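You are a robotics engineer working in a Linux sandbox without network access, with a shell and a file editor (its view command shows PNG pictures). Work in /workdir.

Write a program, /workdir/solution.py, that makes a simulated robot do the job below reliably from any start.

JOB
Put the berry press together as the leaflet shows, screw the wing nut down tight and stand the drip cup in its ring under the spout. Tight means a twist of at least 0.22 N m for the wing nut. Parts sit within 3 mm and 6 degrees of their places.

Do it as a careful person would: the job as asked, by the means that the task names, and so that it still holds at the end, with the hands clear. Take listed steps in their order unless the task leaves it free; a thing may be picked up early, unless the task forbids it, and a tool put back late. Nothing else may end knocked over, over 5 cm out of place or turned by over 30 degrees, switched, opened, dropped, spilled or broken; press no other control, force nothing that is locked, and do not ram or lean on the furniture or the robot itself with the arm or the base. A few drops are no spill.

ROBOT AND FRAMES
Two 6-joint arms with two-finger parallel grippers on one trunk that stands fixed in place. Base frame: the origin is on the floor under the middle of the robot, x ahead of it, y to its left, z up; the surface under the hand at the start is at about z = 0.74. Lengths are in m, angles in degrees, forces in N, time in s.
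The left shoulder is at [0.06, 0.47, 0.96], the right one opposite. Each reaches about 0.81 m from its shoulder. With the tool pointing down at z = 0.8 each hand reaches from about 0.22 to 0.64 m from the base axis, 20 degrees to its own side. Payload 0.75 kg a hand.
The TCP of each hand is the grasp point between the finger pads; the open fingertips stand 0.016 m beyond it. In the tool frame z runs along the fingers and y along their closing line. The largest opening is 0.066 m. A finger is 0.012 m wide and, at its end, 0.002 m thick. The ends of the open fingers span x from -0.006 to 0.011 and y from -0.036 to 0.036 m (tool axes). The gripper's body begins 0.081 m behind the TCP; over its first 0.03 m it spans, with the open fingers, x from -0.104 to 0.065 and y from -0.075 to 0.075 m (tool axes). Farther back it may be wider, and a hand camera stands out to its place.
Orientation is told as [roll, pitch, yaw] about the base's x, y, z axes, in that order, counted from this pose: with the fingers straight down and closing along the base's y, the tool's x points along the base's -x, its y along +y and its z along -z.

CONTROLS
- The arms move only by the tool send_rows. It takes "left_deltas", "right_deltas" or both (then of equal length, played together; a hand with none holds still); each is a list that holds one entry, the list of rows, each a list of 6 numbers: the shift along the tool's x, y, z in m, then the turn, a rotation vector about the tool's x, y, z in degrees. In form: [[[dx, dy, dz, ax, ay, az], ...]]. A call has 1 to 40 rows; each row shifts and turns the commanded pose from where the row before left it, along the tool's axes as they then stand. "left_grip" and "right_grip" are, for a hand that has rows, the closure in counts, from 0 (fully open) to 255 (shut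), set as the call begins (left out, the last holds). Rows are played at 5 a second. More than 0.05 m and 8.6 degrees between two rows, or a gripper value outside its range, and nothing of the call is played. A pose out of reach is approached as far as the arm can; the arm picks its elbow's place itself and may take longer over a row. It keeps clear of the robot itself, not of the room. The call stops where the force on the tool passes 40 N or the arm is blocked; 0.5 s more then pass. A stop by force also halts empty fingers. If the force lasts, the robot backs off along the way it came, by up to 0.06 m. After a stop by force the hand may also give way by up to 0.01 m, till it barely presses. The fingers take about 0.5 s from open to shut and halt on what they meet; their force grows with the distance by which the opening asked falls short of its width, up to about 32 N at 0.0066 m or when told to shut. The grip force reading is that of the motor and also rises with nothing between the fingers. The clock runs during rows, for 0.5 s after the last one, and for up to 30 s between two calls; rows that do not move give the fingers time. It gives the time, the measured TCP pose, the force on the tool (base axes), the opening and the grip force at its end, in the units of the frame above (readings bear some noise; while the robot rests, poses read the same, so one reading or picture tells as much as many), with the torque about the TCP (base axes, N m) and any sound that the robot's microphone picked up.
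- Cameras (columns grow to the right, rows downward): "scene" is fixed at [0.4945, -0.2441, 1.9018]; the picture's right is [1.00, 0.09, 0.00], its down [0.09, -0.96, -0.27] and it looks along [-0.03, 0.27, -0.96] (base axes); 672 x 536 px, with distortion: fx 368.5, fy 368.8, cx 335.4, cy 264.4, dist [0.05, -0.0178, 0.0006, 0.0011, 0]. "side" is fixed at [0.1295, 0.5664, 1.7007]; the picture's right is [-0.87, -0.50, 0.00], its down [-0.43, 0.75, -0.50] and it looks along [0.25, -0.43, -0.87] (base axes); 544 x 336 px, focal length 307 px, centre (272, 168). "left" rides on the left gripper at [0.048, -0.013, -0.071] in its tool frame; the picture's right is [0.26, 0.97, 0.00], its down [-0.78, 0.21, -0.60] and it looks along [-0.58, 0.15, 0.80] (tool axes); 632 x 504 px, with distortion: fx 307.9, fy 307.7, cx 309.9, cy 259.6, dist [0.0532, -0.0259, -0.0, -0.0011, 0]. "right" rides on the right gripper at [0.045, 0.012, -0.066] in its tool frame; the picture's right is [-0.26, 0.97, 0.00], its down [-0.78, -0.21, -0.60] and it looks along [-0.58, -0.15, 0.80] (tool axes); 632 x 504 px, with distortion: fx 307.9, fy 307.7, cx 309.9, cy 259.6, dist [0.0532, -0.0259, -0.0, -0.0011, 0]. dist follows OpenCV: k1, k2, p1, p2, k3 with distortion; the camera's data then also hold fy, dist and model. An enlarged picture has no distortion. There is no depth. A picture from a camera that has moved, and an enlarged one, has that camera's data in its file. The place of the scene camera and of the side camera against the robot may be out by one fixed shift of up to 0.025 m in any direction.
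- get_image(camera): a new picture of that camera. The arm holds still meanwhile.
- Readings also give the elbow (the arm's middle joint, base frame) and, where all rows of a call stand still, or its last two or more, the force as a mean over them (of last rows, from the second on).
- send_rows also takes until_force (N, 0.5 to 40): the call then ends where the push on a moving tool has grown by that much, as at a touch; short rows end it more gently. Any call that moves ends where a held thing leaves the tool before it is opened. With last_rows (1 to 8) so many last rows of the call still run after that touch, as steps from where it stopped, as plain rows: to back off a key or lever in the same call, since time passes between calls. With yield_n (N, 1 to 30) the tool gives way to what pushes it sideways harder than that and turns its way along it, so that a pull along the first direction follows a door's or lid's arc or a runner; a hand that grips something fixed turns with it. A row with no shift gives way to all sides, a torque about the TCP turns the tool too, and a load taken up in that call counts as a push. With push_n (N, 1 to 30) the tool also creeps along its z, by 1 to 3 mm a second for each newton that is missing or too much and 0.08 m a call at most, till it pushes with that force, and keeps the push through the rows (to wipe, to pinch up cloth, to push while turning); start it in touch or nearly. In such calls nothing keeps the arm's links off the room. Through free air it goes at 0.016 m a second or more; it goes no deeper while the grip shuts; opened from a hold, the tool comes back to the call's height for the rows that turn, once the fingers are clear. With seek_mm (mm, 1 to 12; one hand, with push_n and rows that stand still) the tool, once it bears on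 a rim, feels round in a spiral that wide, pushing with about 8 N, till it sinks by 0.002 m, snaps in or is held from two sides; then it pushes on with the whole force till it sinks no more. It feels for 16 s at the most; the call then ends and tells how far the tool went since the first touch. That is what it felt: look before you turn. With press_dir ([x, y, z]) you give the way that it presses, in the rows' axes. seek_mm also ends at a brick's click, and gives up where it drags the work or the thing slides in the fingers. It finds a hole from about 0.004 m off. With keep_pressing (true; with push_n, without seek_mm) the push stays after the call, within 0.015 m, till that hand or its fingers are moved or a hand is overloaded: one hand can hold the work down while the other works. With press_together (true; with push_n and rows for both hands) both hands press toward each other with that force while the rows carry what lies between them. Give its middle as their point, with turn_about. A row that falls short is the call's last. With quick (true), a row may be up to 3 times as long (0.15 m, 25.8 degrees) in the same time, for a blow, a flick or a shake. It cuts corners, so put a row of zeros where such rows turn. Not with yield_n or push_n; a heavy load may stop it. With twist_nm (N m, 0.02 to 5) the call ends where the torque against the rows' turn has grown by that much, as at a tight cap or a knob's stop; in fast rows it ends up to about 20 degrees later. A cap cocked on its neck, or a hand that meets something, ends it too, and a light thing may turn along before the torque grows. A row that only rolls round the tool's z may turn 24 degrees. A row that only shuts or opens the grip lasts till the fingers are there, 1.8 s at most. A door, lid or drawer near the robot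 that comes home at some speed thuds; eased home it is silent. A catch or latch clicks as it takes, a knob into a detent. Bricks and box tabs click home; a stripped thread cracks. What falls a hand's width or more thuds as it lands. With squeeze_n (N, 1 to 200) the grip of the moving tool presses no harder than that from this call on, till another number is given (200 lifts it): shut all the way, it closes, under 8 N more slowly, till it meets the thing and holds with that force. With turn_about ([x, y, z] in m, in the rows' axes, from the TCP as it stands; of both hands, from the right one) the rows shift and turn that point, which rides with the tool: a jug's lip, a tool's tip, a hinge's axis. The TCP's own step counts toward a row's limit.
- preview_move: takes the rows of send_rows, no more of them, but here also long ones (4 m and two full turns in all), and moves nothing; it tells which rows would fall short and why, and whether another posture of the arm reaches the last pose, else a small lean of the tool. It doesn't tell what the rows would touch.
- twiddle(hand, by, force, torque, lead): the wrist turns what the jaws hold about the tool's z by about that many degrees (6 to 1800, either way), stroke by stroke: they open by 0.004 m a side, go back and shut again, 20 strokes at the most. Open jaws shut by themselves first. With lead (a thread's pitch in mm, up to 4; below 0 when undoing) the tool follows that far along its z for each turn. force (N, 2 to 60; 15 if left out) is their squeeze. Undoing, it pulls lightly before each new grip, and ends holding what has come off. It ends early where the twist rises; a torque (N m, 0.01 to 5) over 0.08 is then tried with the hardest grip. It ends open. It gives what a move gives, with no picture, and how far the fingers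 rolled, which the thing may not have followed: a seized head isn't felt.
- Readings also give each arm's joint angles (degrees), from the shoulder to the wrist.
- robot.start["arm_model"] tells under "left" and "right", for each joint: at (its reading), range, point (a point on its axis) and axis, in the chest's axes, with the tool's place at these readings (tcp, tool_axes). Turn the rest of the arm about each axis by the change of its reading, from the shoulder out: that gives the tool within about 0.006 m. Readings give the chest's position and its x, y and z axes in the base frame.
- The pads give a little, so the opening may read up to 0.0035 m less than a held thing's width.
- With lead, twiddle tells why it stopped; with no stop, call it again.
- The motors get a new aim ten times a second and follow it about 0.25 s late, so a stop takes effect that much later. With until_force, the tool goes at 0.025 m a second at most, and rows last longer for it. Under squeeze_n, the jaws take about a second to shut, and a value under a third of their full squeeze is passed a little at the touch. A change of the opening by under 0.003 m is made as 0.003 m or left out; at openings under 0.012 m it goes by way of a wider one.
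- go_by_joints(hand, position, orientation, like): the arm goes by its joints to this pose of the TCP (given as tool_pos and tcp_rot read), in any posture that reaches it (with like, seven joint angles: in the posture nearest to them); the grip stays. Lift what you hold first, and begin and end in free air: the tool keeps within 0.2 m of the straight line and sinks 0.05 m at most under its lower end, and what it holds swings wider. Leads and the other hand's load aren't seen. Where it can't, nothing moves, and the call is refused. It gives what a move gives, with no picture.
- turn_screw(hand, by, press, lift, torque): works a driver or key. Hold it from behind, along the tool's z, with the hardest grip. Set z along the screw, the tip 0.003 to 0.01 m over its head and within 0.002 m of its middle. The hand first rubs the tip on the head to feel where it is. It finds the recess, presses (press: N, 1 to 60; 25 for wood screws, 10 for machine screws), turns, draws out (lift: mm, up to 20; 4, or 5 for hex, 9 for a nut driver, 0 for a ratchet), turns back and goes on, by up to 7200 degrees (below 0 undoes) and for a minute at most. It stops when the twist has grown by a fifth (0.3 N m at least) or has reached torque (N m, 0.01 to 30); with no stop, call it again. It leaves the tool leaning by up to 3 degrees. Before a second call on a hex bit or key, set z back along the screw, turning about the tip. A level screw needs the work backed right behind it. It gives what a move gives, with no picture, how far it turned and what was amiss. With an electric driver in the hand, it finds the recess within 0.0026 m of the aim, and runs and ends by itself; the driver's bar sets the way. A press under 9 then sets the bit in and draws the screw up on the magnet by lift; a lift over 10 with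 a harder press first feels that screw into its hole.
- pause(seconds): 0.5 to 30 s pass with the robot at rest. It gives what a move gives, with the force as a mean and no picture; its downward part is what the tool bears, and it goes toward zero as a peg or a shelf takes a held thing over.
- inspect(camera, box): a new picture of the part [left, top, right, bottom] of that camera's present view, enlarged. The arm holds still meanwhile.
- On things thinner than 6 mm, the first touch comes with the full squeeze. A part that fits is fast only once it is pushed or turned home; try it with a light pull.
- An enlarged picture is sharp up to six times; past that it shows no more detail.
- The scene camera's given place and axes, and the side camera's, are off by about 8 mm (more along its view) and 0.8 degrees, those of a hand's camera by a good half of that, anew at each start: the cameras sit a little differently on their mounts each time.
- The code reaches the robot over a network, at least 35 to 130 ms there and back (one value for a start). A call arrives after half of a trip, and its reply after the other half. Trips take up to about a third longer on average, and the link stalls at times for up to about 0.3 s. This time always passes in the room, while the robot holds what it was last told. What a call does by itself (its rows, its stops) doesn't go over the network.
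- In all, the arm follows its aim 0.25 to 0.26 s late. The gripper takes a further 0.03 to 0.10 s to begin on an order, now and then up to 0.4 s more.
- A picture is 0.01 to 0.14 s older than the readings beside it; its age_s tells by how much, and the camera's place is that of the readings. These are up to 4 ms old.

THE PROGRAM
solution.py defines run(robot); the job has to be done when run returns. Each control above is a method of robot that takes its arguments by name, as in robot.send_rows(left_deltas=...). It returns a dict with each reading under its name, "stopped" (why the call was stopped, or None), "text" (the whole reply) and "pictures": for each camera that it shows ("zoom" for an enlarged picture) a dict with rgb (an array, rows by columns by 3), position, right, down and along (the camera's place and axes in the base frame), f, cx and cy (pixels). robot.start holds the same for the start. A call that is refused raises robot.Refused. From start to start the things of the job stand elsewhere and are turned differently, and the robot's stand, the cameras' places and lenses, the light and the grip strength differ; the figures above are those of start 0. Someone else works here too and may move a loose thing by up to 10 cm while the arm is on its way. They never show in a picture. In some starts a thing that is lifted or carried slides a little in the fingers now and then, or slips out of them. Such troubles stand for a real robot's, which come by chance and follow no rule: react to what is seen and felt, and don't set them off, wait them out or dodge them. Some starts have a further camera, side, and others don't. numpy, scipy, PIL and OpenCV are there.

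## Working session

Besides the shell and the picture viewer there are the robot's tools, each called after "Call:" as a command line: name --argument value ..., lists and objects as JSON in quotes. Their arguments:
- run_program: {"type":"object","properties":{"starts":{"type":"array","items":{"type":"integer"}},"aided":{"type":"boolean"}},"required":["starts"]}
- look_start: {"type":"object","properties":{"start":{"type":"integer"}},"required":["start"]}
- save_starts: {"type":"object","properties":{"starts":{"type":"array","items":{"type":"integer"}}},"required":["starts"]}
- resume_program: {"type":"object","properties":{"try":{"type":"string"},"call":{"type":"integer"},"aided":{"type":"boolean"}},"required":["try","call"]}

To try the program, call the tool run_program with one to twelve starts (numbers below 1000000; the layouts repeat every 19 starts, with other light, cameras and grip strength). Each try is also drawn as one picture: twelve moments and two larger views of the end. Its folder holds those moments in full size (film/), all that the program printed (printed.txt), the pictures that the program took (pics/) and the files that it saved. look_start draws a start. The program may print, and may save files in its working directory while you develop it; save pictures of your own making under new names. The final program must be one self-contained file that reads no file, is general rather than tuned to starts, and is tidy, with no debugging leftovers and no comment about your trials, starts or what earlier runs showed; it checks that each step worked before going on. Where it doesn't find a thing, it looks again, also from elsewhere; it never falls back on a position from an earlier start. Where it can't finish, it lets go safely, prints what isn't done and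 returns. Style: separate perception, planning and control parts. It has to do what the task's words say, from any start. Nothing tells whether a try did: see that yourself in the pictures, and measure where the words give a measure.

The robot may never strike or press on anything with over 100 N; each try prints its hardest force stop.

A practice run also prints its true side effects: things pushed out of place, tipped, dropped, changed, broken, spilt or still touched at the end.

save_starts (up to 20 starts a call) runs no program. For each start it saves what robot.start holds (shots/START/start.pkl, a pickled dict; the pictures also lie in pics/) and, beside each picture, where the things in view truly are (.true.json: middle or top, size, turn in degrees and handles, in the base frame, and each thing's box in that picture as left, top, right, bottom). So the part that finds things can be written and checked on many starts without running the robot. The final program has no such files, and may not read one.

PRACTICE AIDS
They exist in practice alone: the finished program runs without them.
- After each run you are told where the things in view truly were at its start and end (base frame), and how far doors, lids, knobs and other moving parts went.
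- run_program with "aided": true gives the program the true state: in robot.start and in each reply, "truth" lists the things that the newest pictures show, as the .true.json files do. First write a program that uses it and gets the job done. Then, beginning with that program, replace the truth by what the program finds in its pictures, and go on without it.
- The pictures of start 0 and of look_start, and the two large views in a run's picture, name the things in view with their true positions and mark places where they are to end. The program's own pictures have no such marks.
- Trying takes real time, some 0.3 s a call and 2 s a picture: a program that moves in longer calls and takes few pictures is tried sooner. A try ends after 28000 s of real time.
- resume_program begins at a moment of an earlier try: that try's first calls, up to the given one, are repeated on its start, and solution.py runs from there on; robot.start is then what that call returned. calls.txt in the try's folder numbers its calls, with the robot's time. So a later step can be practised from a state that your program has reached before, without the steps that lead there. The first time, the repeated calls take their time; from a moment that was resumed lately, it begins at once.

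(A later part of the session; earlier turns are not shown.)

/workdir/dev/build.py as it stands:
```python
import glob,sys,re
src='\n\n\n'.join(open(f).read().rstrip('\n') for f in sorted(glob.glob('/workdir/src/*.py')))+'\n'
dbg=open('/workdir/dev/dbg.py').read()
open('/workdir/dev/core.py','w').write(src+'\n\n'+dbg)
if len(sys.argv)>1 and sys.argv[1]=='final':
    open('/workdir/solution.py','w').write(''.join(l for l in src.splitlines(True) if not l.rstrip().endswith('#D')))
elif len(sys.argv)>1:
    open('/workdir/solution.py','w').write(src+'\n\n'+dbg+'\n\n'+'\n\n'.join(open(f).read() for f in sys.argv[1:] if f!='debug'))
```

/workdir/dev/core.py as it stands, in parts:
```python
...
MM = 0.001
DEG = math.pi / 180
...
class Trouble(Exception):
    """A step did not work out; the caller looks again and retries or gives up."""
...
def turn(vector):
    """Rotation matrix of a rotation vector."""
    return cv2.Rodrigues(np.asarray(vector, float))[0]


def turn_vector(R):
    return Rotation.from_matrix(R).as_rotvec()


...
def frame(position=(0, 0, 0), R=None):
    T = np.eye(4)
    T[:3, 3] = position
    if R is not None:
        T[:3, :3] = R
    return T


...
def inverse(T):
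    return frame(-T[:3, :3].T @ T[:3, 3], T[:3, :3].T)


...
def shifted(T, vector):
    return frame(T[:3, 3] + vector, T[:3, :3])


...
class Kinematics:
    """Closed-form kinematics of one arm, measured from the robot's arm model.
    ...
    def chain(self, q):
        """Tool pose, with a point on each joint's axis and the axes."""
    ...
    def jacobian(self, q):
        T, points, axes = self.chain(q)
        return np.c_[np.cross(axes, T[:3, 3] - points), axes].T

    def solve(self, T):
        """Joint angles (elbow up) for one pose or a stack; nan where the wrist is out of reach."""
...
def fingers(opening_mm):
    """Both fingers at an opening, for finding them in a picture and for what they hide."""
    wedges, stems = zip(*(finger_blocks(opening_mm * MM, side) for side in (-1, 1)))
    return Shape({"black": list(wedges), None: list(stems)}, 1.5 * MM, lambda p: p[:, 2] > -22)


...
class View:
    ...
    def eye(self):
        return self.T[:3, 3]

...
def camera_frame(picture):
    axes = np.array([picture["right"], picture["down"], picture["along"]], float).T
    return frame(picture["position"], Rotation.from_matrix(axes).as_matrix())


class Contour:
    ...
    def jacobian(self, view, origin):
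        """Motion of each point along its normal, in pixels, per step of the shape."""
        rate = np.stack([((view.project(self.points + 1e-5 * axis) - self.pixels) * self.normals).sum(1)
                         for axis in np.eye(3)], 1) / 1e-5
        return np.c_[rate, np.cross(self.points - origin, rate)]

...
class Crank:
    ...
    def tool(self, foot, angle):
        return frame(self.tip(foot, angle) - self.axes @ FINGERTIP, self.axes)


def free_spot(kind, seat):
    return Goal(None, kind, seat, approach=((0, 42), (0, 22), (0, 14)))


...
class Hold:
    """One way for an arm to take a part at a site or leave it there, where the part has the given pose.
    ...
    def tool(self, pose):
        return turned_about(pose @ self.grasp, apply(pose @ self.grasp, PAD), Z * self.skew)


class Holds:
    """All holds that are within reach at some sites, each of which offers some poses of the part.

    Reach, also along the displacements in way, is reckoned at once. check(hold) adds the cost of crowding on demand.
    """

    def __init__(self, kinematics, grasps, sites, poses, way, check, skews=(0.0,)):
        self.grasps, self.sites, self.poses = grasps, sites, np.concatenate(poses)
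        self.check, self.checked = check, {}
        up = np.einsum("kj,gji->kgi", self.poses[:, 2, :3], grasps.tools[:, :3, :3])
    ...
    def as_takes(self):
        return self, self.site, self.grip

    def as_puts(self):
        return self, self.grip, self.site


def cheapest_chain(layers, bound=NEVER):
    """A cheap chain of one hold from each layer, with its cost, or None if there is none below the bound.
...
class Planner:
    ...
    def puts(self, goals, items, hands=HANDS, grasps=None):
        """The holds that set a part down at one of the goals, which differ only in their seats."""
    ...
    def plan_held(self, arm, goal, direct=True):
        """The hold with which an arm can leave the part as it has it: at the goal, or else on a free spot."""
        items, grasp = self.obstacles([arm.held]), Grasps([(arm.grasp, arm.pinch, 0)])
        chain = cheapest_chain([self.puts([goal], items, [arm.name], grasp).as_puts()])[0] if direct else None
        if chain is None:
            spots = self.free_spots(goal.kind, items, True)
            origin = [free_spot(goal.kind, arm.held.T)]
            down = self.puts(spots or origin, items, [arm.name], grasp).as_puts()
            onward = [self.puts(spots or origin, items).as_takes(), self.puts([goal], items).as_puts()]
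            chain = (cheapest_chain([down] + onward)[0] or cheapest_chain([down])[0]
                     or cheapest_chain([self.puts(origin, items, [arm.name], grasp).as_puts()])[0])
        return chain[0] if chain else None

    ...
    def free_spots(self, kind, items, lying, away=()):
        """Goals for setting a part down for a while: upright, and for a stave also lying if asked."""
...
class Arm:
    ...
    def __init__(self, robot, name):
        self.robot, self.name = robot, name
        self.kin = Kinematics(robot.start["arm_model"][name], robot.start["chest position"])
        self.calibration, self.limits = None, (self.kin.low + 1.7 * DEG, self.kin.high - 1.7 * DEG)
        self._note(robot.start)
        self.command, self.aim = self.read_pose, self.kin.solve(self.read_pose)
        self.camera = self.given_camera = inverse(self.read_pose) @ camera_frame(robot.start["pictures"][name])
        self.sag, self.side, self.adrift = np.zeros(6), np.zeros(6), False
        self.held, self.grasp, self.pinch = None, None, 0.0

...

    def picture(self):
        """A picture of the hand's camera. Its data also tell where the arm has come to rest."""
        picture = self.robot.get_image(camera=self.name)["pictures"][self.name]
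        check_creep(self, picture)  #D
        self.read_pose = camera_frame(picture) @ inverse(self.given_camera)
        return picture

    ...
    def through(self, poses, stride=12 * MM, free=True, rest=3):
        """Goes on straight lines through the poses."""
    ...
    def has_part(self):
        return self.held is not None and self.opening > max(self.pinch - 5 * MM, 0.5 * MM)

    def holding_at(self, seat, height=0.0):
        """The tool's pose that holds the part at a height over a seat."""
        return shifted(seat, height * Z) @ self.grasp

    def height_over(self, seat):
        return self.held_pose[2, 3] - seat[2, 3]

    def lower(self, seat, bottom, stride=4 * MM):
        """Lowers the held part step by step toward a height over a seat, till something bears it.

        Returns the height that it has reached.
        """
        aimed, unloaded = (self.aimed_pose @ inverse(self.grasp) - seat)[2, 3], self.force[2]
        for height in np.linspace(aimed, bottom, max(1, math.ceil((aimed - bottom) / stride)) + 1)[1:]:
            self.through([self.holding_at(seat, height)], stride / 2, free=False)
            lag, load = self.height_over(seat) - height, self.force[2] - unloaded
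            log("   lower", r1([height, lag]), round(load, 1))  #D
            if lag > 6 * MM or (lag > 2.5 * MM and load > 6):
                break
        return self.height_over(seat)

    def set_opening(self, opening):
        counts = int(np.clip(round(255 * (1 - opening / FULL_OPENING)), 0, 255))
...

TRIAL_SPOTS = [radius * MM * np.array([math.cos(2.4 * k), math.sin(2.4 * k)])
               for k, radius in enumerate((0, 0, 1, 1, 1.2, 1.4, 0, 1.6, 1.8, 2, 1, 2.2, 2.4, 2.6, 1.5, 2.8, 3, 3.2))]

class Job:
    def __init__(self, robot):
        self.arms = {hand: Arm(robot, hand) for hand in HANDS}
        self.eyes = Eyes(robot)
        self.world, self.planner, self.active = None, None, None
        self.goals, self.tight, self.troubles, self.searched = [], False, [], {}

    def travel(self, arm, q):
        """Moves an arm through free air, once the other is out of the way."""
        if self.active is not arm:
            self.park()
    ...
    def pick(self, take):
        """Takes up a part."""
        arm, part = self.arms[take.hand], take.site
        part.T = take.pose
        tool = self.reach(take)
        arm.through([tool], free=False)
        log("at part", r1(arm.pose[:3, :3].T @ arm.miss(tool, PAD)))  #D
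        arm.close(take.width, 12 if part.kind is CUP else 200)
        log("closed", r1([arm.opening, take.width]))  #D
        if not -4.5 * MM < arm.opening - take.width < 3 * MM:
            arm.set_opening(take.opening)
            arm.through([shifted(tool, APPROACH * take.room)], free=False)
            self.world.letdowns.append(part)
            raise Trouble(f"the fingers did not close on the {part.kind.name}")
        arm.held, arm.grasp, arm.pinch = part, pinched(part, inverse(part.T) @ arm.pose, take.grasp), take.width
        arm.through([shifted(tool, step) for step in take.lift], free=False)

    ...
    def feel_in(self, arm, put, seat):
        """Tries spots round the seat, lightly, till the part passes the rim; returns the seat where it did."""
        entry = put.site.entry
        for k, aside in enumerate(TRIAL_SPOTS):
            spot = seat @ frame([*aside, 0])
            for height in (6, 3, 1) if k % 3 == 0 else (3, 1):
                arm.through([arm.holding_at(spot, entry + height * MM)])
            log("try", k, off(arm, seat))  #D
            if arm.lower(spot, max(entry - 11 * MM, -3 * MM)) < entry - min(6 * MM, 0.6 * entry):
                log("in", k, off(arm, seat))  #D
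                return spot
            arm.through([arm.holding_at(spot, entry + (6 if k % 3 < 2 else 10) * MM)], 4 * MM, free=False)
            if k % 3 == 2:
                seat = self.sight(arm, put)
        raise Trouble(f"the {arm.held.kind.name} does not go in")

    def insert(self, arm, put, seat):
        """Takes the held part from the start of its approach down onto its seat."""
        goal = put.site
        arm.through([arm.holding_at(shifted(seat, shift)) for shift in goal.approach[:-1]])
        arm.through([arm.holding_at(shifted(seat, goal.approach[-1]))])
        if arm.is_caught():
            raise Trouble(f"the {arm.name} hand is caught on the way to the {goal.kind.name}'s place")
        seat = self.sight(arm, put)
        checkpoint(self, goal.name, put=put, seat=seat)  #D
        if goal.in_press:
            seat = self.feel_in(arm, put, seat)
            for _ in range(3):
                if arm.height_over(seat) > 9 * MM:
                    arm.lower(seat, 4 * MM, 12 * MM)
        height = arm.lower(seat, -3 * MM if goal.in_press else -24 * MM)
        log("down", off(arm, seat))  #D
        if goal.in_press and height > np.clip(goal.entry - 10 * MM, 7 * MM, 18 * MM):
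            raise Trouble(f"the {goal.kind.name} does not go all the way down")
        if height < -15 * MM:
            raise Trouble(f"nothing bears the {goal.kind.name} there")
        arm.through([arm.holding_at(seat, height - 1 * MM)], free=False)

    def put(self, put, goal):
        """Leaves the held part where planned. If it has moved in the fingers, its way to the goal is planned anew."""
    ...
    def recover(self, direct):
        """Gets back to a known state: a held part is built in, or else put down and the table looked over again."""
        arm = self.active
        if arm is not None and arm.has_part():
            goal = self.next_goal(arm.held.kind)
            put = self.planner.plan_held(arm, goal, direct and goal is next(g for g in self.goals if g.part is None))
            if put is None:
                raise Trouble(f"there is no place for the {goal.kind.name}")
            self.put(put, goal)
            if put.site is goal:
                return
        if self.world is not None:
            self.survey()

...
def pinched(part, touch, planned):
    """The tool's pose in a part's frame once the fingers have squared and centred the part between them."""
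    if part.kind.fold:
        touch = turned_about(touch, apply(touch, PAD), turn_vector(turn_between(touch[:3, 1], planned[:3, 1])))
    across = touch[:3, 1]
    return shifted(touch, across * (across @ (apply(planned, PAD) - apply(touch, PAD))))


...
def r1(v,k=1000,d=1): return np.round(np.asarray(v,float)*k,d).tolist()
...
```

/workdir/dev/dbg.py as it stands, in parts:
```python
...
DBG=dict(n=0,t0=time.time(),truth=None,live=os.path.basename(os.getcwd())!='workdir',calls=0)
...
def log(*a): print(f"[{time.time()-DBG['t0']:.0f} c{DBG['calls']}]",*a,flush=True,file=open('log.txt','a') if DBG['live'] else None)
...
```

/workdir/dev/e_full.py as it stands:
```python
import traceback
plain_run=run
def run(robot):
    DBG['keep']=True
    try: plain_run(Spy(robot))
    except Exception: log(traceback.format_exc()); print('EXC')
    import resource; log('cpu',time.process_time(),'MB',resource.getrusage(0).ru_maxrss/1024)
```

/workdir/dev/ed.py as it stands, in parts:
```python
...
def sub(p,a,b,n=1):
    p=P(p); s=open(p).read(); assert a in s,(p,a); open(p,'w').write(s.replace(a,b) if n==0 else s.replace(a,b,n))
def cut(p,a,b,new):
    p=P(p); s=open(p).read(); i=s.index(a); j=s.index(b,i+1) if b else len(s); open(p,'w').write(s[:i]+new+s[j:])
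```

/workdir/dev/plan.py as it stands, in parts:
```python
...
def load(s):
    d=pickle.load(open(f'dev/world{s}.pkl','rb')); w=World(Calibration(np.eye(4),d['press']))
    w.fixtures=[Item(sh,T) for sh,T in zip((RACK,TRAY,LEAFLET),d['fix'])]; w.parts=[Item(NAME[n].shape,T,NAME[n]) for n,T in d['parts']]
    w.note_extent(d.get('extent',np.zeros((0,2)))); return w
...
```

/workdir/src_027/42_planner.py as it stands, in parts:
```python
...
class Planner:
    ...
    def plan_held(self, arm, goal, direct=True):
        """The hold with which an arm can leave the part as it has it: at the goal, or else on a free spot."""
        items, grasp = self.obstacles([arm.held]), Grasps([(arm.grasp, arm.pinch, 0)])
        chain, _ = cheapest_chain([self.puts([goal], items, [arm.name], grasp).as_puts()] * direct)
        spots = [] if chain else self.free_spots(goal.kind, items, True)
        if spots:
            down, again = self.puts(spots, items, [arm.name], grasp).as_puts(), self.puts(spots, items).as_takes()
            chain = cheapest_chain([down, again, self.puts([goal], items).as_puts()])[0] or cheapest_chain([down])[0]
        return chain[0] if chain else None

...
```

```bash
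cd /workdir; cat > /tmp/a.py <<'E'
import sys; sys.path.insert(0,'dev')
from core import *
import pickle
O=pickle.load(open('runs/036_start31/creep.pkl','rb'))
s=pickle.load(open('shots/31/start.pkl','rb')); kin=Kinematics(s['arm_model']['right'],s['chest position'])
print(s['arm_model']['right'])
def fit(name,cols):
    A=np.vstack([cols(o) for o in O]); y=np.concatenate([camera_frame(o['pic'])[:3,3]-o['C'][:3,3] for o in O])
    x=np.linalg.lstsq(A,y,rcond=None)[0]; print(name,r1(x,d=2),'rms',r1(np.sqrt(np.mean((A@x-y)**2)),d=2))
fit('tool',lambda o:o['C'][:3,:3])
fit('tool+base',lambda o:np.c_[o['C'][:3,:3],np.eye(3)])
def ch(o): return kin.chain(kin.solve(o['C']))
fit('tool+fore',lambda o:np.c_[o['C'][:3,:3],ch(o)[2][3]])
fit('tool+base+q',lambda o:np.c_[o['C'][:3,:3],np.eye(3),kin.jacobian(kin.solve(o['C']))[:3,:3]])
for o in O[::3]: print(r1((inverse(o['C'])@camera_frame(o['pic']))[:3,3],d=2), r1(turn_vector((inverse(o['C'])@camera_frame(o['pic']))[:3,:3]),1/DEG,2))
E
python3 /tmp/a.py
```

```text
{'at': [54.82, 30.9, 0.0, 51.61, 0.16, 98.36, 54.5], 'range': [[-175.0, 175.0], [-104.0, 70.0], [0.0, 0.0], [2.0, 178.0], [-175.0, 175.0], [-105.0, 126.0], [-175.0, 175.0]], 'point': [[0.06, -0.47, -0.0481], [0.06, -0.47, 0.0], [0.06, -0.47, 0.0], [0.1782, -0.3023, 0.2268], [0.2925, -0.1402, 0.2529], [0.3496, -0.0592, 0.2659], [0.3484, -0.0603, 0.1612]], 'axis': [[0.0, 0.0, 1.0], [-0.8173, 0.5762, 0.0], [0.0, 0.0, 0.0], [-0.8173, 0.5762, 0.0], [0.5713, 0.8104, 0.1303], [-0.8175, 0.5759, 0.0028], [-0.011, -0.0108, -0.9999]], 'slides': [False, False, False, False, False, False, False], 'tcp': [0.3475, -0.0614, 0.0662], 'tool_axes': [[-0.9999, -0.0051, 0.0103], [-0.0052, 0.9999, -0.0108], [-0.0102, -0.0108, -0.9999]]}
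tool [47.97, 12.98, -71.28] rms 0.5
tool+base [48.05, 12.73, -70.99, 0.22, 0.58, 0.69] rms 0.13
tool+fore [48.24, 12.85, -71.59, 0.77] rms 0.34
tool+base+q [48.04, 12.74, -70.99, -0.09, 0.55, 0.75, -0.4, 0.7, -0.85] rms 0.13
[47.93, 13.15, -71.63] [-25.72, -33.42, 100.8]
[47.25, 13.12, -71.29] [-25.65, -33.4, 100.76]
[48.61, 13.57, -71.16] [-25.74, -33.39, 100.76]
[49.04, 12.91, -70.69] [-25.65, -33.3, 100.74]
[47.98, 11.95, -71.58] [-25.65, -33.42, 100.75]
[48.54, 13.38, -71.65] [-25.67, -33.36, 100.85]
[47.5, 13.4, -71.47] [-25.69, -33.39, 100.83]
[47.08, 13.01, -70.92] [-25.72, -33.4, 100.75]
```

```bash
cd /workdir; grep -n "" runs/034_start31/log.txt | awk 'f||/\] in /{f=1; print}' | cut -c1-200 | head -70; cat runs/034_start31/printed.txt; cat dev/why.py; cat dev/ed.py
```

```text
280:[429 c388] in 15 [0.6, -2.3, 126.3]mm [0.3, 0.2, 0.0]deg
281:[430 c389]    lower [109.7, 5.8] 0.9
282:[431 c390]    lower [97.9, 7.6] 0.6
283:[432 c391]    lower [86.2, 7.1] 1.3
284:[433 c392]    lower [74.4, 4.5] -1.6
285:[434 c393]    lower [62.7, 7.4] -0.1
286:[435 c394]    lower [58.8, 5.8] -2.0
287:[436 c395]    lower [55.0, 5.4] -1.1
288:[437 c396]    lower [51.1, 7.5] -1.7
289:[437 c396] down [0.6, 1.0, 58.6]mm [0.9, 0.0, -0.1]deg
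290:[439 c397] TROUBLE sieve disc the sieve disc does not go all the way down
291:[439 c397] TROUBLE sieve disc there is no place for the sieve disc
292:[441 c400]   creep [0.8, 1.6, 0.4]mm [0.0, -0.1, 0.0]deg
293:[442 c400] held 0 0.86 0.86 [-0.0, -0.0, 0.0]mm [0.0, 0.0, 0.0]deg [0.04, 0.05, 0.08]
294:[442 c400] press 0.8 0.13 [3.1, 1.5, -0.1]mm [0.2, -0.5, -0.0]deg [0.4, 0.5, 0.95]
295:[442 c400] slip [0.0, -0.0, 0.0]mm [-0.0, -0.0, -0.0]deg
296:[444 c403]   creep [0.7, 1.3, 0.2]mm [0.0, -0.1, 0.0]deg
297:[445 c403] held 0 0.84 0.84 [0.0, 0.0, -0.1]mm [-0.0, -0.1, -0.0]deg [0.04, 0.05, 0.09]
298:[445 c403] press 0.84 0.13 [2.8, 1.4, -0.2]mm [0.1, -0.5, 0.1]deg [0.36, 0.49, 0.85]
299:[447 c406] try 0 [1.8, 1.8, 132.9]mm [-0.1, -0.1, -0.3]deg
300:[448 c407]    lower [129.4, 3.4] 4.4
301:[449 c408]    lower [125.4, 7.4] 4.4
302:[451 c411] try 1 [0.1, 0.9, 132.9]mm [-0.2, 0.0, 0.0]deg
303:[452 c412]    lower [129.4, 2.7] 10.3
304:[454 c415] try 2 [0.1, 0.1, 133.5]mm [0.0, -0.2, 0.0]deg
305:[455 c416]    lower [129.4, 1.7] 6.3
306:[456 c417]    lower [125.4, 5.8] 8.3
307:[458 c419]   creep [0.6, 1.8, 0.5]mm [0.0, -0.2, -0.1]deg
308:[459 c419] held 0 0.85 0.85 [-0.1, -0.0, -0.2]mm [0.0, -0.9, 0.0]deg [0.04, 0.05, 0.08]
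309:[460 c419] press 0.85 0.12 [2.8, 1.7, -0.0]mm [0.2, -0.6, -0.1]deg [0.38, 0.48, 0.9]
310:[462 c422] try 3 [0.8, 2.1, 136.2]mm [0.1, 0.3, -0.1]deg
311:[463 c423]    lower [130.4, 2.3] 6.0
312:[463 c424]    lower [127.4, 5.3] 6.6
313:[466 c427] try 4 [-3.2, 2.3, 138.7]mm [0.4, 0.5, 0.3]deg
314:[467 c428]    lower [130.4, 2.2] 8.6
315:[468 c429]    lower [127.4, 5.4] 9.8
316:[470 c432] try 5 [1.9, -0.4, 131.0]mm [-0.3, -0.4, 0.2]deg
317:[471 c433]    lower [130.4, 1.8] 3.2
318:[471 c434]    lower [127.4, 4.6] 6.4
319:[473 c436]   creep [0.8, 1.3, 0.3]mm [0.0, -0.1, -0.0]deg
320:[474 c436] held 0 0.86 0.85 [-0.0, -0.0, 0.0]mm [0.0, -0.1, 0.0]deg [0.04, 0.05, 0.08]
321:[474 c436] press 0.9 0.13 [2.6, 1.5, -0.4]mm [0.2, -0.5, 0.0]deg [0.34, 0.47, 0.73]
322:[476 c439] try 6 [1.5, 1.6, 134.3]mm [0.2, -0.2, -0.1]deg
323:[477 c440]    lower [130.4, 2.6] 2.2
324:[478 c441]    lower [127.4, 5.6] 2.8
325:[479 c442]    lower [124.4, 8.6] 4.6
326:[482 c445] try 7 [-0.7, 0.2, 132.5]mm [-0.0, -0.1, -0.1]deg
327:[483 c446]    lower [130.4, 0.6] 5.2
328:[484 c447]    lower [127.4, 3.5] 7.5
329:[486 c450] try 8 [1.9, 1.6, 133.5]mm [-0.1, 0.0, -0.3]deg
330:[487 c451]    lower [130.4, 1.9] 5.3
331:[488 c452]    lower [127.4, 4.9] 6.6
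332:[490 c454]   creep [1.1, 1.3, 0.1]mm [0.0, -0.1, 0.0]deg
333:[491 c454] held 0 0.86 0.85 [-0.0, 0.0, -0.0]mm [-0.0, -0.1, -0.0]deg [0.04, 0.05, 0.08]
334:[491 c454] press 0.87 0.13 [2.8, 1.3, -0.1]mm [0.1, -0.5, 0.0]deg [0.35, 0.48, 0.77]
335:[493 c457] try 9 [-1.4, 2.1, 132.6]mm [0.0, -0.2, 0.1]deg
336:[493 c458]    lower [130.4, 2.2] 1.3
337:[494 c459]    lower [127.4, 5.1] 2.7
338:[495 c460]    lower [124.4, 8.4] 2.3
339:[498 c463] try 10 [0.4, -0.8, 130.5]mm [-0.5, -0.2, 0.3]deg
340:[498 c464]    lower [130.4, 0.6] 3.8
341:[499 c465]    lower [127.4, 3.7] 8.0
342:[501 c468] try 11 [1.3, 4.1, 135.1]mm [0.2, -0.3, 0.2]deg
343:[502 c469]    lower [130.4, 2.3] 5.1
344:[503 c470]    lower [127.4, 5.3] 6.9
345:[504 c472]   creep [1.0, 1.6, 0.4]mm [-0.0, -0.2, -0.1]deg
346:[505 c472] held 0 0.86 0.85 [-0.0, -0.0, 0.0]mm [0.0, -0.0, 0.0]deg [0.04, 0.05, 0.08]
347:[505 c472] press 0.87 0.13 [2.9, 1.2, -0.2]mm [0.1, -0.6, -0.1]deg [0.34, 0.48, 0.67]
348:[507 c475] try 12 [-2.0, 0.1, 134.0]mm [-0.0, 0.2, 0.1]deg
349:[508 c476]    lower [129.4, 3.0] 3.4
sieve disc: the sieve disc does not go in
sieve disc: the sieve disc does not go in
sieve disc: there is no place for the sieve disc
sieve disc: the sieve disc does not go all the way down
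sieve disc: there is no place for the sieve disc
sieve disc: the sieve disc does not go in
sieve disc: there is no place for the sieve disc
sieve disc: there is no place for the sieve disc
sieve disc: there is no place for the sieve disc
sieve disc: there is no place for the sieve disc
sieve disc: there is no place for the sieve disc
sieve disc: there is no place for the sieve disc
sieve disc: there is no place for the sieve disc
sieve disc: there is no place for the sieve disc
sieve disc: there is no place for the sieve disc
sieve disc: there is no place for the sieve disc
sieve disc: there is no place for the sieve disc
sieve disc: there is no place for the sieve disc
sieve disc: there is no place for the sieve disc
sieve disc: there is no place for the sieve disc
Giving up: sieve disc did not work out
Not done: sieve disc, stave 2, stave 4, stave 6, stave 5, stave 3, stave 1, stave 7, stave 8, hoop, press plate, lower spacer block, upper spacer block, thrust washer, wing nut, drip cup, tightening the wing nut
import sys; sys.path.insert(0,'dev')
from plan import *
import collections
def upto(s,name):
    w=load(s); P=Planner(w,KIN)
    for g in itertools.chain(*leaflet_goals(w.press)):
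        if g.name.startswith(name): return w,P,g
        q=min((q for q in w.parts if q.kind is g.kind and not q.placed),key=lambda q:min(np.linalg.norm(q.middle-k.shoulder) for k in KIN.values())); q.T=g.seat; q.placed=True; g.part=q
def why(H,w,P,without):
    c=collections.Counter(); best={}
    for n in range(len(H.cost)):
        h=H.confirm(n)
        if h.cost<NEVER: key=(h.hand,'ok')
        else:
            pts,r=arm_at(KIN[h.hand],[h.tool(h.pose)],h.width+9*MM); worst=(clearance(pts,r,[])[0],'table')
            for it in P.obstacles(without):
                d=it.distance(pts[0])-r
                if d.min()<worst[0]: worst=(d.min(),(it.kind.name if it.kind else 'press' if it.shape is PRESS_BULK else 'fix')+' ball '+str(np.round(apply(inverse(h.tool(h.pose)),pts[0][d.argmin()])*1000).astype(int).tolist()))
            key=(h.hand,worst[1].split(' ball')[0] if worst[0]<.002 else 'way')
            if key not in best or worst[0]>best[key][0]: best[key]=(round(worst[0]*1000,1),worst[1],round(angle_between(h.tool(h.pose)[:3,2],-Z)/DEG))
        c[key]+=1
    print('  ',{k:(v,best.get(k)) for k,v in c.items()})
if __name__=='__main__':
  for s,name in eval(sys.argv[1]):
    w,P,g=upto(s,name); parts=[q for q in w.parts if q.kind is g.kind and not q.placed]
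    print(s,name,[r1(q.middle,1,3) for q in parts],[[round(float(np.linalg.norm((q.middle-k.shoulder)[:2])),3) for k in KIN.values()] for q in parts], round(heading(parts[0].T)/DEG))
    why(P.takes(parts),w,P,parts); why(P.puts([g],P.obstacles(parts)),w,P,parts)
import glob
def P(p): return p if '/' in p else glob.glob(f'/workdir/src/{p}*')[0]
def sub(p,a,b,n=1):
    p=P(p); s=open(p).read(); assert a in s,(p,a); open(p,'w').write(s.replace(a,b) if n==0 else s.replace(a,b,n))
def cut(p,a,b,new):
    p=P(p); s=open(p).read(); i=s.index(a); j=s.index(b,i+1) if b else len(s); open(p,'w').write(s[:i]+new+s[j:])
```

```bash
cd /workdir; cp -r src src_036; cat src/36_world.py | sed -n 1,120p; grep -n "given_camera\|\.picture()" src/*
```

```text
class Item:
    """A thing on the table: a fixture, or a part if it has a kind.

    A placed part is built in. A fresh one has been measured from close by.
    """

    def __init__(self, shape, T, kind=None):
        self.shape, self.T, self.kind = shape, T, kind
        self.placed = False
        self.fresh = False

    @property
    def middle(self):
        return apply(self.T, self.shape.middle)

    def distance(self, points):
        return self.shape.distance(apply(inverse(self.T), points))


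class World:
    """What is known of the things on the table. letdowns holds the parts that were not where they seemed to be."""

    def __init__(self, calibration):
        self.calibration = calibration
        self.fixtures, self.parts, self.extent = [], [], np.zeros((0, 2))
        self.press_item = Item(PRESS_BULK, calibration.press)
        self.letdowns = []

    @property
    def press(self):
        return self.calibration.press

    def move_press(self, T):
        for part in self.parts:
            if part.placed:
                part.T = T @ inverse(self.press) @ part.T
        self.calibration.press = T

    def loose(self, kind):
        return [part for part in self.parts if part.kind is kind and not part.placed]

    def items(self, without=()):
        self.press_item.T = self.press
        return [item for item in [self.press_item] + self.fixtures + self.parts if item not in without]

    def sights(self, without=()):
        """Shapes and poses of what may hide something."""
        return [(item.shape, item.T) for item in self.items(without)]

    def note_extent(self, points=np.zeros((0, 2))):
        """Whatever lies between things that stand on the table, or between points of it, is table too."""
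        feet = [apply(item.T, item.shape.solids[0].corners) for item in self.items() if not item.placed]
        points = np.vstack([self.extent, points] + [foot[foot[:, 2] < TABLE_Z + 12 * MM, :2] for foot in feet])
        self.extent = points[ConvexHull(points).vertices]

    def on_table(self, points, margin=10 * MM):
        sides = ConvexHull(self.extent).equations
        return (points[:, :2] @ sides[:, :2].T + sides[:, 2]).max(1) < -margin

    def ground(self, points, slabs_only=False):
        """Height of the table, or of a low fixture on it, under each point."""
        levels = TABLE_Z + np.arange(0.5, 22) * MM
        probes = np.repeat(np.array(points, float)[..., None, :], len(levels), axis=-2)
        probes[..., 2] = levels
        inside = np.any([solid.distance(apply(inverse(item.T), probes)) < 0 for item in self.items(self.parts)
                         for solid in item.shape.solids[:1 if slabs_only else None]], axis=0)
        return TABLE_Z + (inside * np.arange(1, len(levels) + 1)).max(-1) * MM

    def level_places(self, radius, cell=2 * MM):
        """Points, a centimetre apart, round which the table or a slab on it is level within a radius."""
        corner, heights = np.array([0.1, -0.62]), np.zeros((350, 620), np.uint8)
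        solids = [apply(item.T, solid.corners) for item in self.items(self.parts) for solid in item.shape.solids]
        for corners in sorted(solids, key=lambda corners: corners[:, 2].max()):
            if corners[:, 2].min() < TABLE_Z + 25 * MM:
                outline = cv2.convexHull(np.int32((corners[:, 1::-1] - corner[::-1]) / cell))
                cv2.fillConvexPoly(heights, outline, round((corners[:, 2].max() - TABLE_Z) / MM) + 10)
        disc = cv2.getStructuringElement(cv2.MORPH_ELLIPSE, (2 * round(radius / cell) + 1,) * 2)
        level = (cv2.erode(heights, disc) == cv2.dilate(heights, disc)) & (heights < 35)
        points = np.c_[corner + 5 * cell * np.argwhere(level[::5, ::5]), np.zeros(level[::5, ::5].sum())]
        points = points[self.on_table(points, radius)]
        points[:, 2] = self.ground(points)
        return points[points[:, 2] < self.ground(points, slabs_only=True) + MM]

    def rest(self, kind, T, eye):
        """The pose moved along the line of sight onto the ground, and tipped as the ground demands."""
        for _ in range(2):
            points, middle = apply(T, kind.points), apply(T, kind.shape.middle)
            if kind is STAVE or kind is WASHER:
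                lowest = points[points[:, 2] < points[:, 2].min() + 3 * MM]
                gaps = lowest[:, 2] - np.percentile(self.ground(lowest, kind is STAVE), 65 if kind is STAVE else 95)
            else:
                gaps, arms = points[:, 2] - self.ground(points), np.c_[np.ones(len(points)), (points - middle)[:, :2]]
                plane = linprog([1, 0, 0], -arms, gaps, bounds=[(None, None), (-0.4, 0.4), (-0.4, 0.4)]).x
                T, gaps = turned_about(T, middle, [plane[2], -plane[1], 0]), gaps + arms[:, 1:] @ plane[1:]
            T = shifted(T, (middle - eye) / (eye[2] - middle[2]) * gaps.min())
        return T

    def misfit(self, kind, T):
        """How far a part that rests on the table or a slab seems to float over it, by errors of measuring."""
        points = apply(T, kind.points)
        lowest = points[points[:, 2] < points[:, 2].min() + 3 * MM]
        gap = lowest[:, 2].min() - np.percentile(self.ground(lowest, slabs_only=True), 65)
        return gap if gap < 5 * MM else 0.0

    def levelled(self, kind, T):
        """The pose set upright, if it is nearly so and the ground bears the part all round; else the pose as it is."""
        if kind is None or angle_between(T[:3, 2], Z) > (8 if kind is STAVE else 25) * DEG:
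            return T
        middle = apply(T, kind.shape.middle)
        level = turned_about(T, middle, turn_vector(turn_between(T[:3, 2], Z)))
        feet = apply(level, kind.points[kind.points[:, 2] < 4 * MM])
        heights = self.ground(feet, slabs_only=kind is STAVE)
        bearings = np.sort(np.arctan2(*(feet - middle)[heights > heights.max() - MM].T[1::-1]))
        return level if np.diff(np.r_[bearings, bearings[0] + 2 * math.pi]).max() < 160 * DEG else T

    def props_up(self, kind, T):
        """Whether anything stands near enough to the raised part of a leaning body to bear it."""
        points = apply(T, kind.points)
        points = points[points[:, 2] > points[:, 2].min() + 7 * MM]
        return any(item.distance(points).min() < 6 * MM for item in self.items())
src/38_eyes.py:83:        picture = arm.picture()
src/38_eyes.py:98:        view.rgb, view.T = np.dstack([level] * 3), arm.given_camera
src/38_eyes.py:105:            arm.camera = inverse(fit.T) @ arm.given_camera
src/50_arm.py:20:        self.camera = self.given_camera = inverse(self.read_pose) @ camera_frame(robot.start["pictures"][name])
src/50_arm.py:33:        self.read_pose = camera_frame(picture) @ inverse(self.given_camera)
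```

```bash
cd /workdir; cat > /tmp/e.py <<'E'
import sys; sys.path.insert(0,'dev')
from ed import *
cut('50','    def picture(self):','    @property\n    def offsets','')
sub('50','self.camera = self.given_camera = inverse','self.camera = inverse')
sub('38','        picture = arm.picture()\n','        picture = self.robot.get_image(camera=arm.name)["pictures"][arm.name]\n        DBG["pic"] = picture  #D\n')
sub('38','np.dstack([level] * 3), arm.given_camera','np.dstack([level] * 3), arm.camera')
sub('38','inverse(fit.T) @ arm.given_camera','inverse(fit.T) @ arm.camera')
cut('50','        for height in np.linspace(aimed, bottom','        return self.height_over(seat)\n\n    def set_opening','''        for height in np.linspace(aimed, bottom, max(1, math.ceil((aimed - bottom) / stride)) + 1)[1:]:
            before = self.height_over(seat)
            self.through([self.holding_at(seat, height)], stride / 2, free=False)
            lag, load = self.height_over(seat) - height, self.force[2] - unloaded
            stalled = before - self.height_over(seat) < 0.3 * stride
            log("   lower", r1([height, lag]), round(load, 1))  #D
            if lag > 11 * MM or stalled and (lag > 6 * MM or lag > 2.5 * MM and load > 6):
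                break
''')
sub('60','''            for _ in range(3):
                if arm.height_over(seat) > 9 * MM:
                    arm.lower(seat, 4 * MM, 12 * MM)
''','''            for _ in range(6):
                before = arm.height_over(seat)
                if before < 9 * MM or arm.lower(seat, 4 * MM, 10 * MM) > before - 3 * MM:
                    break
''')
sub('60','''        entry = put.site.entry
        for k, aside in enumerate(TRIAL_SPOTS):
            spot = seat @ frame([*aside, 0])
''','''        entry, setbacks = put.site.entry, min(len(self.troubles), 3)
        for k, radius in enumerate(TRIAL_RADII):
            spot = shifted(seat, (1 + 0.25 * setbacks) * radius * turn((2.4 * k + len(self.troubles)) * Z) @ X)
''')
cut('60','TRIAL_SPOTS =','\n\nclass Job','TRIAL_RADII = np.array([0, 0, 1, 1, 1.2, 1.4, 0, 1.6, 1.8, 2, 1, 2.2, 2.4, 2.6, 1.5, 2.8, 3, 3.2]) * MM\n')
sub('60','''            if put is None:
                raise Trouble(f"there is no place for the {goal.kind.name}")
            self.put(put, goal)
            if put.site is goal:
''','''            self.put(put or way_back(arm.take, arm.grasp), goal)
            if goal.part is not None:
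''')
sub('60','''        arm.held, arm.grasp, arm.pinch = part, pinched(part, inverse(part.T) @ arm.pose, take.grasp), take.width
''','''        arm.held, arm.take, arm.grasp = part, take, pinched(part, inverse(part.T) @ arm.pose, take.grasp)
''')
sub('50','self.held, self.grasp, self.pinch = None, None, 0.0','self.held, self.take, self.grasp = None, None, None')
sub('50','self.pinch - 5 * MM','self.take.width - 5 * MM')
sub('42','arm.pinch','arm.take.width')
sub('42','''class Holds:
    """All holds''','''def way_back(take, grasp):
    """The hold that leaves a part where it was taken, however it now sits in the fingers."""
    seat = take.tool(take.pose) @ inverse(grasp)
    hold = Hold(take.hand, free_spot(take.site.kind, seat), seat, grasp, take.width, 0.0)
    hold.opening, hold.room = take.opening, take.room
    return hold


class Holds:
    """All holds''')
cut('42','            spots = self.free_spots(goal.kind, items, True)\n','        return chain[0] if chain else None','''            spots = self.free_spots(goal.kind, items, True) + [free_spot(goal.kind, arm.held.T)]
            down = self.puts(spots, items, [arm.name], grasp).as_puts()
            onward = [self.puts(spots, items).as_takes(), self.puts([goal], items).as_puts()]
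            chain = cheapest_chain([down] + onward)[0] or cheapest_chain([down])[0]
''')
E
python3 /tmp/e.py; grep -n "pinch\b" src/* dev/dbg.py dev/plan.py; grep -n "def plan_held" -A14 src/42*
```

```text
src/42_planner.py:69:    """Each pinch of a kind of part, with the tool tilted about the line along which it closes."""
314:    def plan_held(self, arm, goal, direct=True):
315-        """The hold with which an arm can leave the part as it has it: at the goal, or else on a free spot."""
316-        items, grasp = self.obstacles([arm.held]), Grasps([(arm.grasp, arm.take.width, 0)])
317-        chain = cheapest_chain([self.puts([goal], items, [arm.name], grasp).as_puts()])[0] if direct else None
318-        if chain is None:
319-            spots = self.free_spots(goal.kind, items, True) + [free_spot(goal.kind, arm.held.T)]
320-            down = self.puts(spots, items, [arm.name], grasp).as_puts()
321-            onward = [self.puts(spots, items).as_takes(), self.puts([goal], items).as_puts()]
322-            chain = cheapest_chain([down] + onward)[0] or cheapest_chain([down])[0]
323-        return chain[0] if chain else None
324-
325-    def drag_ends(self, part):
326-        """Shifts along which a part can slide to where it is easier to take, with their costs, cheapest first."""
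327-        start, others, ends = part.T, self.obstacles([part]), []
328-        points = apply(start, part.kind.points)
```

```bash
cd /workdir; cat > /tmp/e.py <<'E'
import sys; sys.path.insert(0,'dev')
from ed import *
sub('42','''        if chain is None:
            spots = self.free_spots(goal.kind, items, True) + [free_spot(goal.kind, arm.held.T)]
''','''        spots = [] if chain else self.free_spots(goal.kind, items, True)
        if spots:
''')
sub('42','"""The hold with which an arm can leave the part as it has it: at the goal, or else on a free spot."""','"""The hold with which an arm can leave the part as it has it, at the goal or else on a free spot; or None."""')
E
python3 /tmp/e.py; python3 dev/build.py dev/e_full.py; python3 -c "import ast;ast.parse(open('solution.py').read())"; python3 -m pyflakes solution.py 2>/dev/null | head
```

```text
(no output)
```

Call:
run_program --starts '[31,42,43,44,45]'

```text
start 31: the program ran to its end; ended at 1513 s after 796 calls; force stops 0; side effects: none; picture: runs/037_start31/film.png
truly, at the start (base frame, m): sieve disc middle [0.321, -0.189, 0.759], turned 174.0 degrees; basket stave middle [0.335, 0.604, 0.779], turned 45.0 degrees; basket stave middle [0.286, 0.439, 0.787], turned 104.0 degrees; basket stave middle [0.429, 0.424, 0.787], turned 15.0 degrees; basket stave middle [0.427, 0.362, 0.787], turned 32.0 degrees; basket stave middle [0.437, 0.316, 0.787], turned -103.0 degrees; basket stave middle [0.492, 0.289, 0.787], turned -16.0 degrees; basket stave middle [0.575, 0.237, 0.747], turned 140.0 degrees; basket stave middle [0.584, 0.177, 0.779], turned -25.0 degrees; steel hoop middle [0.574, 0.439, 0.76], turned 0.0 degrees; press plate middle [0.443, -0.133, 0.778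], turned 176.0 degrees; spacer block middle [0.642, 0.174, 0.745], turned 82.0 degrees; spacer block middle [0.586, -0.302, 0.753], turned -5.0 degrees; thrust washer middle [0.431, -0.31, 0.76], turned -88.0 degrees; drip cup middle [0.595, -0.038, 0.757], turned -164.0 degrees; wing nut middle [0.64, -0.151, 0.752], turned 87.0 degrees
truly, at the end (base frame, m): sieve disc middle [0.438, 0.12, 0.825], turned -64.0 degrees; basket stave middle [0.438, 0.065, 0.853], turned -90.0 degrees; basket stave middle [0.477, 0.081, 0.853], turned -45.0 degrees; basket stave middle [0.438, 0.175, 0.853], turned -90.0 degrees; basket stave middle [0.399, 0.159, 0.853], turned 135.0 degrees; basket stave middle [0.477, 0.159, 0.853], turned 45.0 degrees; basket stave middle [0.493, 0.12, 0.853], turned 0.0 degrees; basket stave middle [0.399, 0.081, 0.853], turned 45.0 degrees; basket stave middle [0.383, 0.12, 0.853], turned 0.0 degrees; steel hoop middle [0.437, 0.12, 0.881], turned 90.0 degrees; press plate middle [0.438, 0.12, 0.866], turned 130.0 degrees; spacer block middle [0.439, 0.12, 0.901], turned 97.0 degrees; spacer block middle [0.438, 0.12, 0.912], turned 57.0 degrees; thrust washer middle [0.438, 0.121, 0.922], turned 152.0 degrees; drip cup middle [0.438, -0.013, 0.775], turned -119.0 degrees; wing nut middle [0.438, 0.12, 0.938], turned 35.0 degrees
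hoop: the hoop and its place cannot be made out
hoop: the hoop and its place cannot be made out
hoop: the hoop and its place cannot be made out
hoop: the hoop and its place cannot be made out
hoop: the left arm stopped: stopped in row 18 (left hand): the held thing left the tool; the commanded pose is now the measured one
press plate: the press plate is not where it was
The press is together, the nut is tight, the cup is in its ring.

start 42: the program ran to its end; ended at 1396 s after 730 calls; force stops 0; side effects: none; picture: runs/037_start42/film.png
truly, at the start (base frame, m): sieve disc middle [0.356, -0.173, 0.759], turned -127.0 degrees; basket stave middle [0.29, 0.382, 0.787], turned 175.0 degrees; basket stave middle [0.326, 0.592, 0.779], turned -31.0 degrees; basket stave middle [0.674, 0.348, 0.779], turned -180.0 degrees; basket stave middle [0.362, 0.37, 0.787], turned -58.0 degrees; basket stave middle [0.357, 0.537, 0.787], turned -11.0 degrees; basket stave middle [0.433, 0.257, 0.779], turned -123.0 degrees; basket stave middle [0.511, 0.607, 0.747], turned 107.0 degrees; basket stave middle [0.603, 0.113, 0.779], turned -123.0 degrees; steel hoop middle [0.528, 0.412, 0.765], turned -90.0 degrees; press plate middle [0.322, -0.363, 0.778], turned 79.0 degrees; spacer block middle [0.612, 0.03, 0.745], turned -157.0 degrees; spacer block middle [0.616, -0.239, 0.752], turned 30.0 degrees; thrust washer middle [0.448, -0.353, 0.76], turned -94.0 degrees; drip cup middle [0.599, -0.065, 0.757], turned -110.0 degrees; wing nut middle [0.609, -0.356, 0.757], turned 52.0 degrees
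truly, at the end (base frame, m): sieve disc middle [0.438, 0.12, 0.825], turned 159.0 degrees; basket stave middle [0.399, 0.159, 0.853], turned -45.0 degrees; basket stave middle [0.477, 0.081, 0.853], turned 135.0 degrees; basket stave middle [0.438, 0.065, 0.853], turned -90.0 degrees; basket stave middle [0.477, 0.158, 0.853], turned 45.0 degrees; basket stave middle [0.399, 0.081, 0.853], turned 45.0 degrees; basket stave middle [0.493, 0.12, 0.853], turned -179.0 degrees; basket stave middle [0.383, 0.12, 0.853], turned 0.0 degrees; basket stave middle [0.438, 0.175, 0.853], turned -90.0 degrees; steel hoop middle [0.438, 0.121, 0.881], turned 90.0 degrees; press plate middle [0.437, 0.119, 0.866], turned -71.0 degrees; spacer block middle [0.439, 0.12, 0.912], turned -121.0 degrees; spacer block middle [0.438, 0.12, 0.901], turned 103.0 degrees; thrust washer middle [0.438, 0.12, 0.922], turned 176.0 degrees; drip cup middle [0.437, -0.012, 0.775], turned -80.0 degrees; wing nut middle [0.438, 0.12, 0.938], turned 38.0 degrees
The press is together, the nut is tight, the cup is in its ring.

start 43: the program ran to its end; ended at 1828 s after 959 calls; force stops 0; side effects: none; picture: runs/037_start43/film.png
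truly, at the start (base frame, m): sieve disc middle [0.557, -0.23, 0.759], turned 24.0 degrees; basket stave middle [0.502, 0.358, 0.779], turned 1.0 degrees; basket stave middle [0.447, 0.409, 0.787], turned -161.0 degrees; basket stave middle [0.445, 0.458, 0.787], turned 160.0 degrees; basket stave middle [0.353, 0.563, 0.787], turned -172.0 degrees; basket stave middle [0.327, 0.687, 0.747], turned -92.0 degrees; basket stave middle [0.625, 0.312, 0.779], turned -115.0 degrees; basket stave middle [0.603, 0.271, 0.779], turned -107.0 degrees; basket stave middle [0.403, 0.363, 0.779], turned 178.0 degrees; steel hoop middle [0.542, 0.591, 0.761], turned -146.0 degrees; press plate middle [0.331, -0.104, 0.778], turned -91.0 degrees; spacer block middle [0.643, -0.11, 0.745], turned 70.0 degrees; spacer block middle [0.436, -0.095, 0.753], turned 115.0 degrees; thrust washer middle [0.458, -0.21, 0.76], turned -90.0 degrees; drip cup middle [0.627, 0.071, 0.757], turned 112.0 degrees; wing nut middle [0.361, -0.335, 0.752], turned -91.0 degrees
truly, at the end (base frame, m): sieve disc middle [0.439, 0.22, 0.825], turned -97.0 degrees; basket stave middle [0.438, 0.165, 0.853], turned 90.0 degrees; basket stave middle [0.399, 0.259, 0.853], turned -45.0 degrees; basket stave middle [0.477, 0.181, 0.853], turned -45.0 degrees; basket stave middle [0.383, 0.22, 0.853], turned 0.0 degrees; basket stave middle [0.399, 0.181, 0.853], turned 45.0 degrees; basket stave middle [0.493, 0.22, 0.853], turned 180.0 degrees; basket stave middle [0.438, 0.275, 0.853], turned 90.0 degrees; basket stave middle [0.477, 0.259, 0.853], turned -135.0 degrees; steel hoop middle [0.439, 0.219, 0.881], turned 90.0 degrees; press plate middle [0.438, 0.22, 0.866], turned -61.0 degrees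; spacer block middle [0.439, 0.219, 0.912], turned 41.0 degrees; spacer block middle [0.438, 0.219, 0.901], turned -124.0 degrees; thrust washer middle [0.438, 0.219, 0.922], turned -121.0 degrees; drip cup middle [0.439, 0.086, 0.775], turned -24.0 degrees; wing nut middle [0.438, 0.22, 0.938], turned 116.0 degrees
tightening: the wing nut does not get tight
The press is together, the nut is tight, the cup is in its ring.

start 44: the program ran to its end; ended at 1357 s after 732 calls; force stops 0; side effects: none; picture: runs/037_start44/film.png
truly, at the start (base frame, m): sieve disc middle [0.411, -0.14, 0.759], turned -91.0 degrees; basket stave middle [0.336, 0.602, 0.779], turned -80.0 degrees; basket stave middle [0.291, 0.177, 0.779], turned -72.0 degrees; basket stave middle [0.465, 0.325, 0.787], turned 38.0 degrees; basket stave middle [0.343, 0.408, 0.787], turned 4.0 degrees; basket stave middle [0.63, 0.357, 0.779], turned -133.0 degrees; basket stave middle [0.606, 0.209, 0.779], turned 158.0 degrees; basket stave middle [0.275, 0.238, 0.779], turned 178.0 degrees; basket stave middle [0.646, 0.071, 0.779], turned -96.0 degrees; steel hoop middle [0.511, 0.481, 0.761], turned -84.0 degrees; press plate middle [0.527, -0.193, 0.778], turned -87.0 degrees; spacer block middle [0.304, -0.425, 0.745], turned 48.0 degrees; spacer block middle [0.409, -0.389, 0.745], turned 57.0 degrees; thrust washer middle [0.518, -0.29, 0.76], turned -91.0 degrees; drip cup middle [0.653, -0.28, 0.765], turned -144.0 degrees; wing nut middle [0.621, -0.09, 0.76], turned 146.0 degrees
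truly, at the end (base frame, m): basket stave middle [0.477, 0.081, 0.853], turned 135.0 degrees; basket stave middle [0.438, 0.065, 0.853], turned -90.0 degrees; basket stave middle [0.477, 0.159, 0.853], turned -135.0 degrees; basket stave middle [0.438, 0.175, 0.853], turned -90.0 degrees; basket stave middle [0.493, 0.12, 0.853], turned -180.0 degrees; basket stave middle [0.383, 0.12, 0.853], turned 180.0 degrees; basket stave middle [0.399, 0.159, 0.853], turned -45.0 degrees; basket stave middle [0.399, 0.081, 0.853], turned -135.0 degrees; steel hoop middle [0.438, 0.118, 0.881], turned 90.0 degrees; press plate middle [0.438, 0.12, 0.866], turned -145.0 degrees; spacer block middle [0.438, 0.12, 0.912], turned -88.0 degrees; spacer block middle [0.438, 0.12, 0.901], turned -87.0 degrees; thrust washer middle [0.438, 0.12, 0.922], turned -165.0 degrees; drip cup middle [0.436, -0.013, 0.775], turned -115.0 degrees; wing nut middle [0.438, 0.12, 0.938], turned -175.0 degrees
The press is together, the nut is tight, the cup is in its ring.

start 45: the program ran to its end; ended at 1671 s after 848 calls; force stops 0; side effects: none; picture: runs/037_start45/film.png
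truly, at the start (base frame, m): sieve disc middle [0.353, -0.328, 0.759], turned -94.0 degrees; basket stave middle [0.245, 0.394, 0.787], turned -15.0 degrees; basket stave middle [0.611, 0.143, 0.747], turned 168.0 degrees; basket stave middle [0.467, 0.424, 0.787], turned 154.0 degrees; basket stave middle [0.247, 0.031, 0.779], turned 7.0 degrees; basket stave middle [0.425, 0.289, 0.787], turned 62.0 degrees; basket stave middle [0.225, -0.028, 0.779], turned 143.0 degrees; basket stave middle [0.323, 0.104, 0.755], turned -84.0 degrees; basket stave middle [0.523, 0.07, 0.747], turned -107.0 degrees; steel hoop middle [0.568, 0.32, 0.759], turned 4.0 degrees; press plate middle [0.352, -0.505, 0.778], turned 119.0 degrees; spacer block middle [0.482, -0.315, 0.753], turned -80.0 degrees; spacer block middle [0.458, -0.406, 0.753], turned -94.0 degrees; thrust washer middle [0.452, -0.484, 0.76], turned -94.0 degrees; drip cup middle [0.588, -0.459, 0.765], turned 48.0 degrees; wing nut middle [0.591, -0.287, 0.76], turned 97.0 degrees
truly, at the end (base frame, m): sieve disc middle [0.388, -0.031, 0.825], turned 128.0 degrees; basket stave middle [0.388, -0.085, 0.853], turned -90.0 degrees; basket stave middle [0.333, -0.03, 0.853], turned 0.0 degrees; basket stave middle [0.349, -0.069, 0.853], turned -135.0 degrees; basket stave middle [0.443, -0.03, 0.853], turned 0.0 degrees; basket stave middle [0.427, 0.009, 0.853], turned -135.0 degrees; basket stave middle [0.427, -0.069, 0.853], turned -45.0 degrees; basket stave middle [0.388, 0.025, 0.853], turned -89.0 degrees; basket stave middle [0.349, 0.009, 0.853], turned 135.0 degrees; steel hoop middle [0.389, -0.029, 0.881], turned -90.0 degrees; press plate middle [0.388, -0.029, 0.866], turned -26.0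 degrees; spacer block middle [0.389, -0.03, 0.901], turned 128.0 degrees; spacer block middle [0.389, -0.03, 0.912], turned 134.0 degrees; thrust washer middle [0.388, -0.03, 0.922], turned 154.0 degrees; drip cup middle [0.389, -0.162, 0.775], turned -117.0 degrees; wing nut middle [0.388, -0.03, 0.938], turned 29.0 degrees
stave 7: the left arm stopped: stopped in row 7 (left hand): the held thing left the tool; the commanded pose is now the measured one
lower spacer block: the right arm stopped: stopped in row 5 (right hand): the held thing left the tool; the commanded pose is now the measured one
The press is together, the nut is tight, the cup is in its ring.
```

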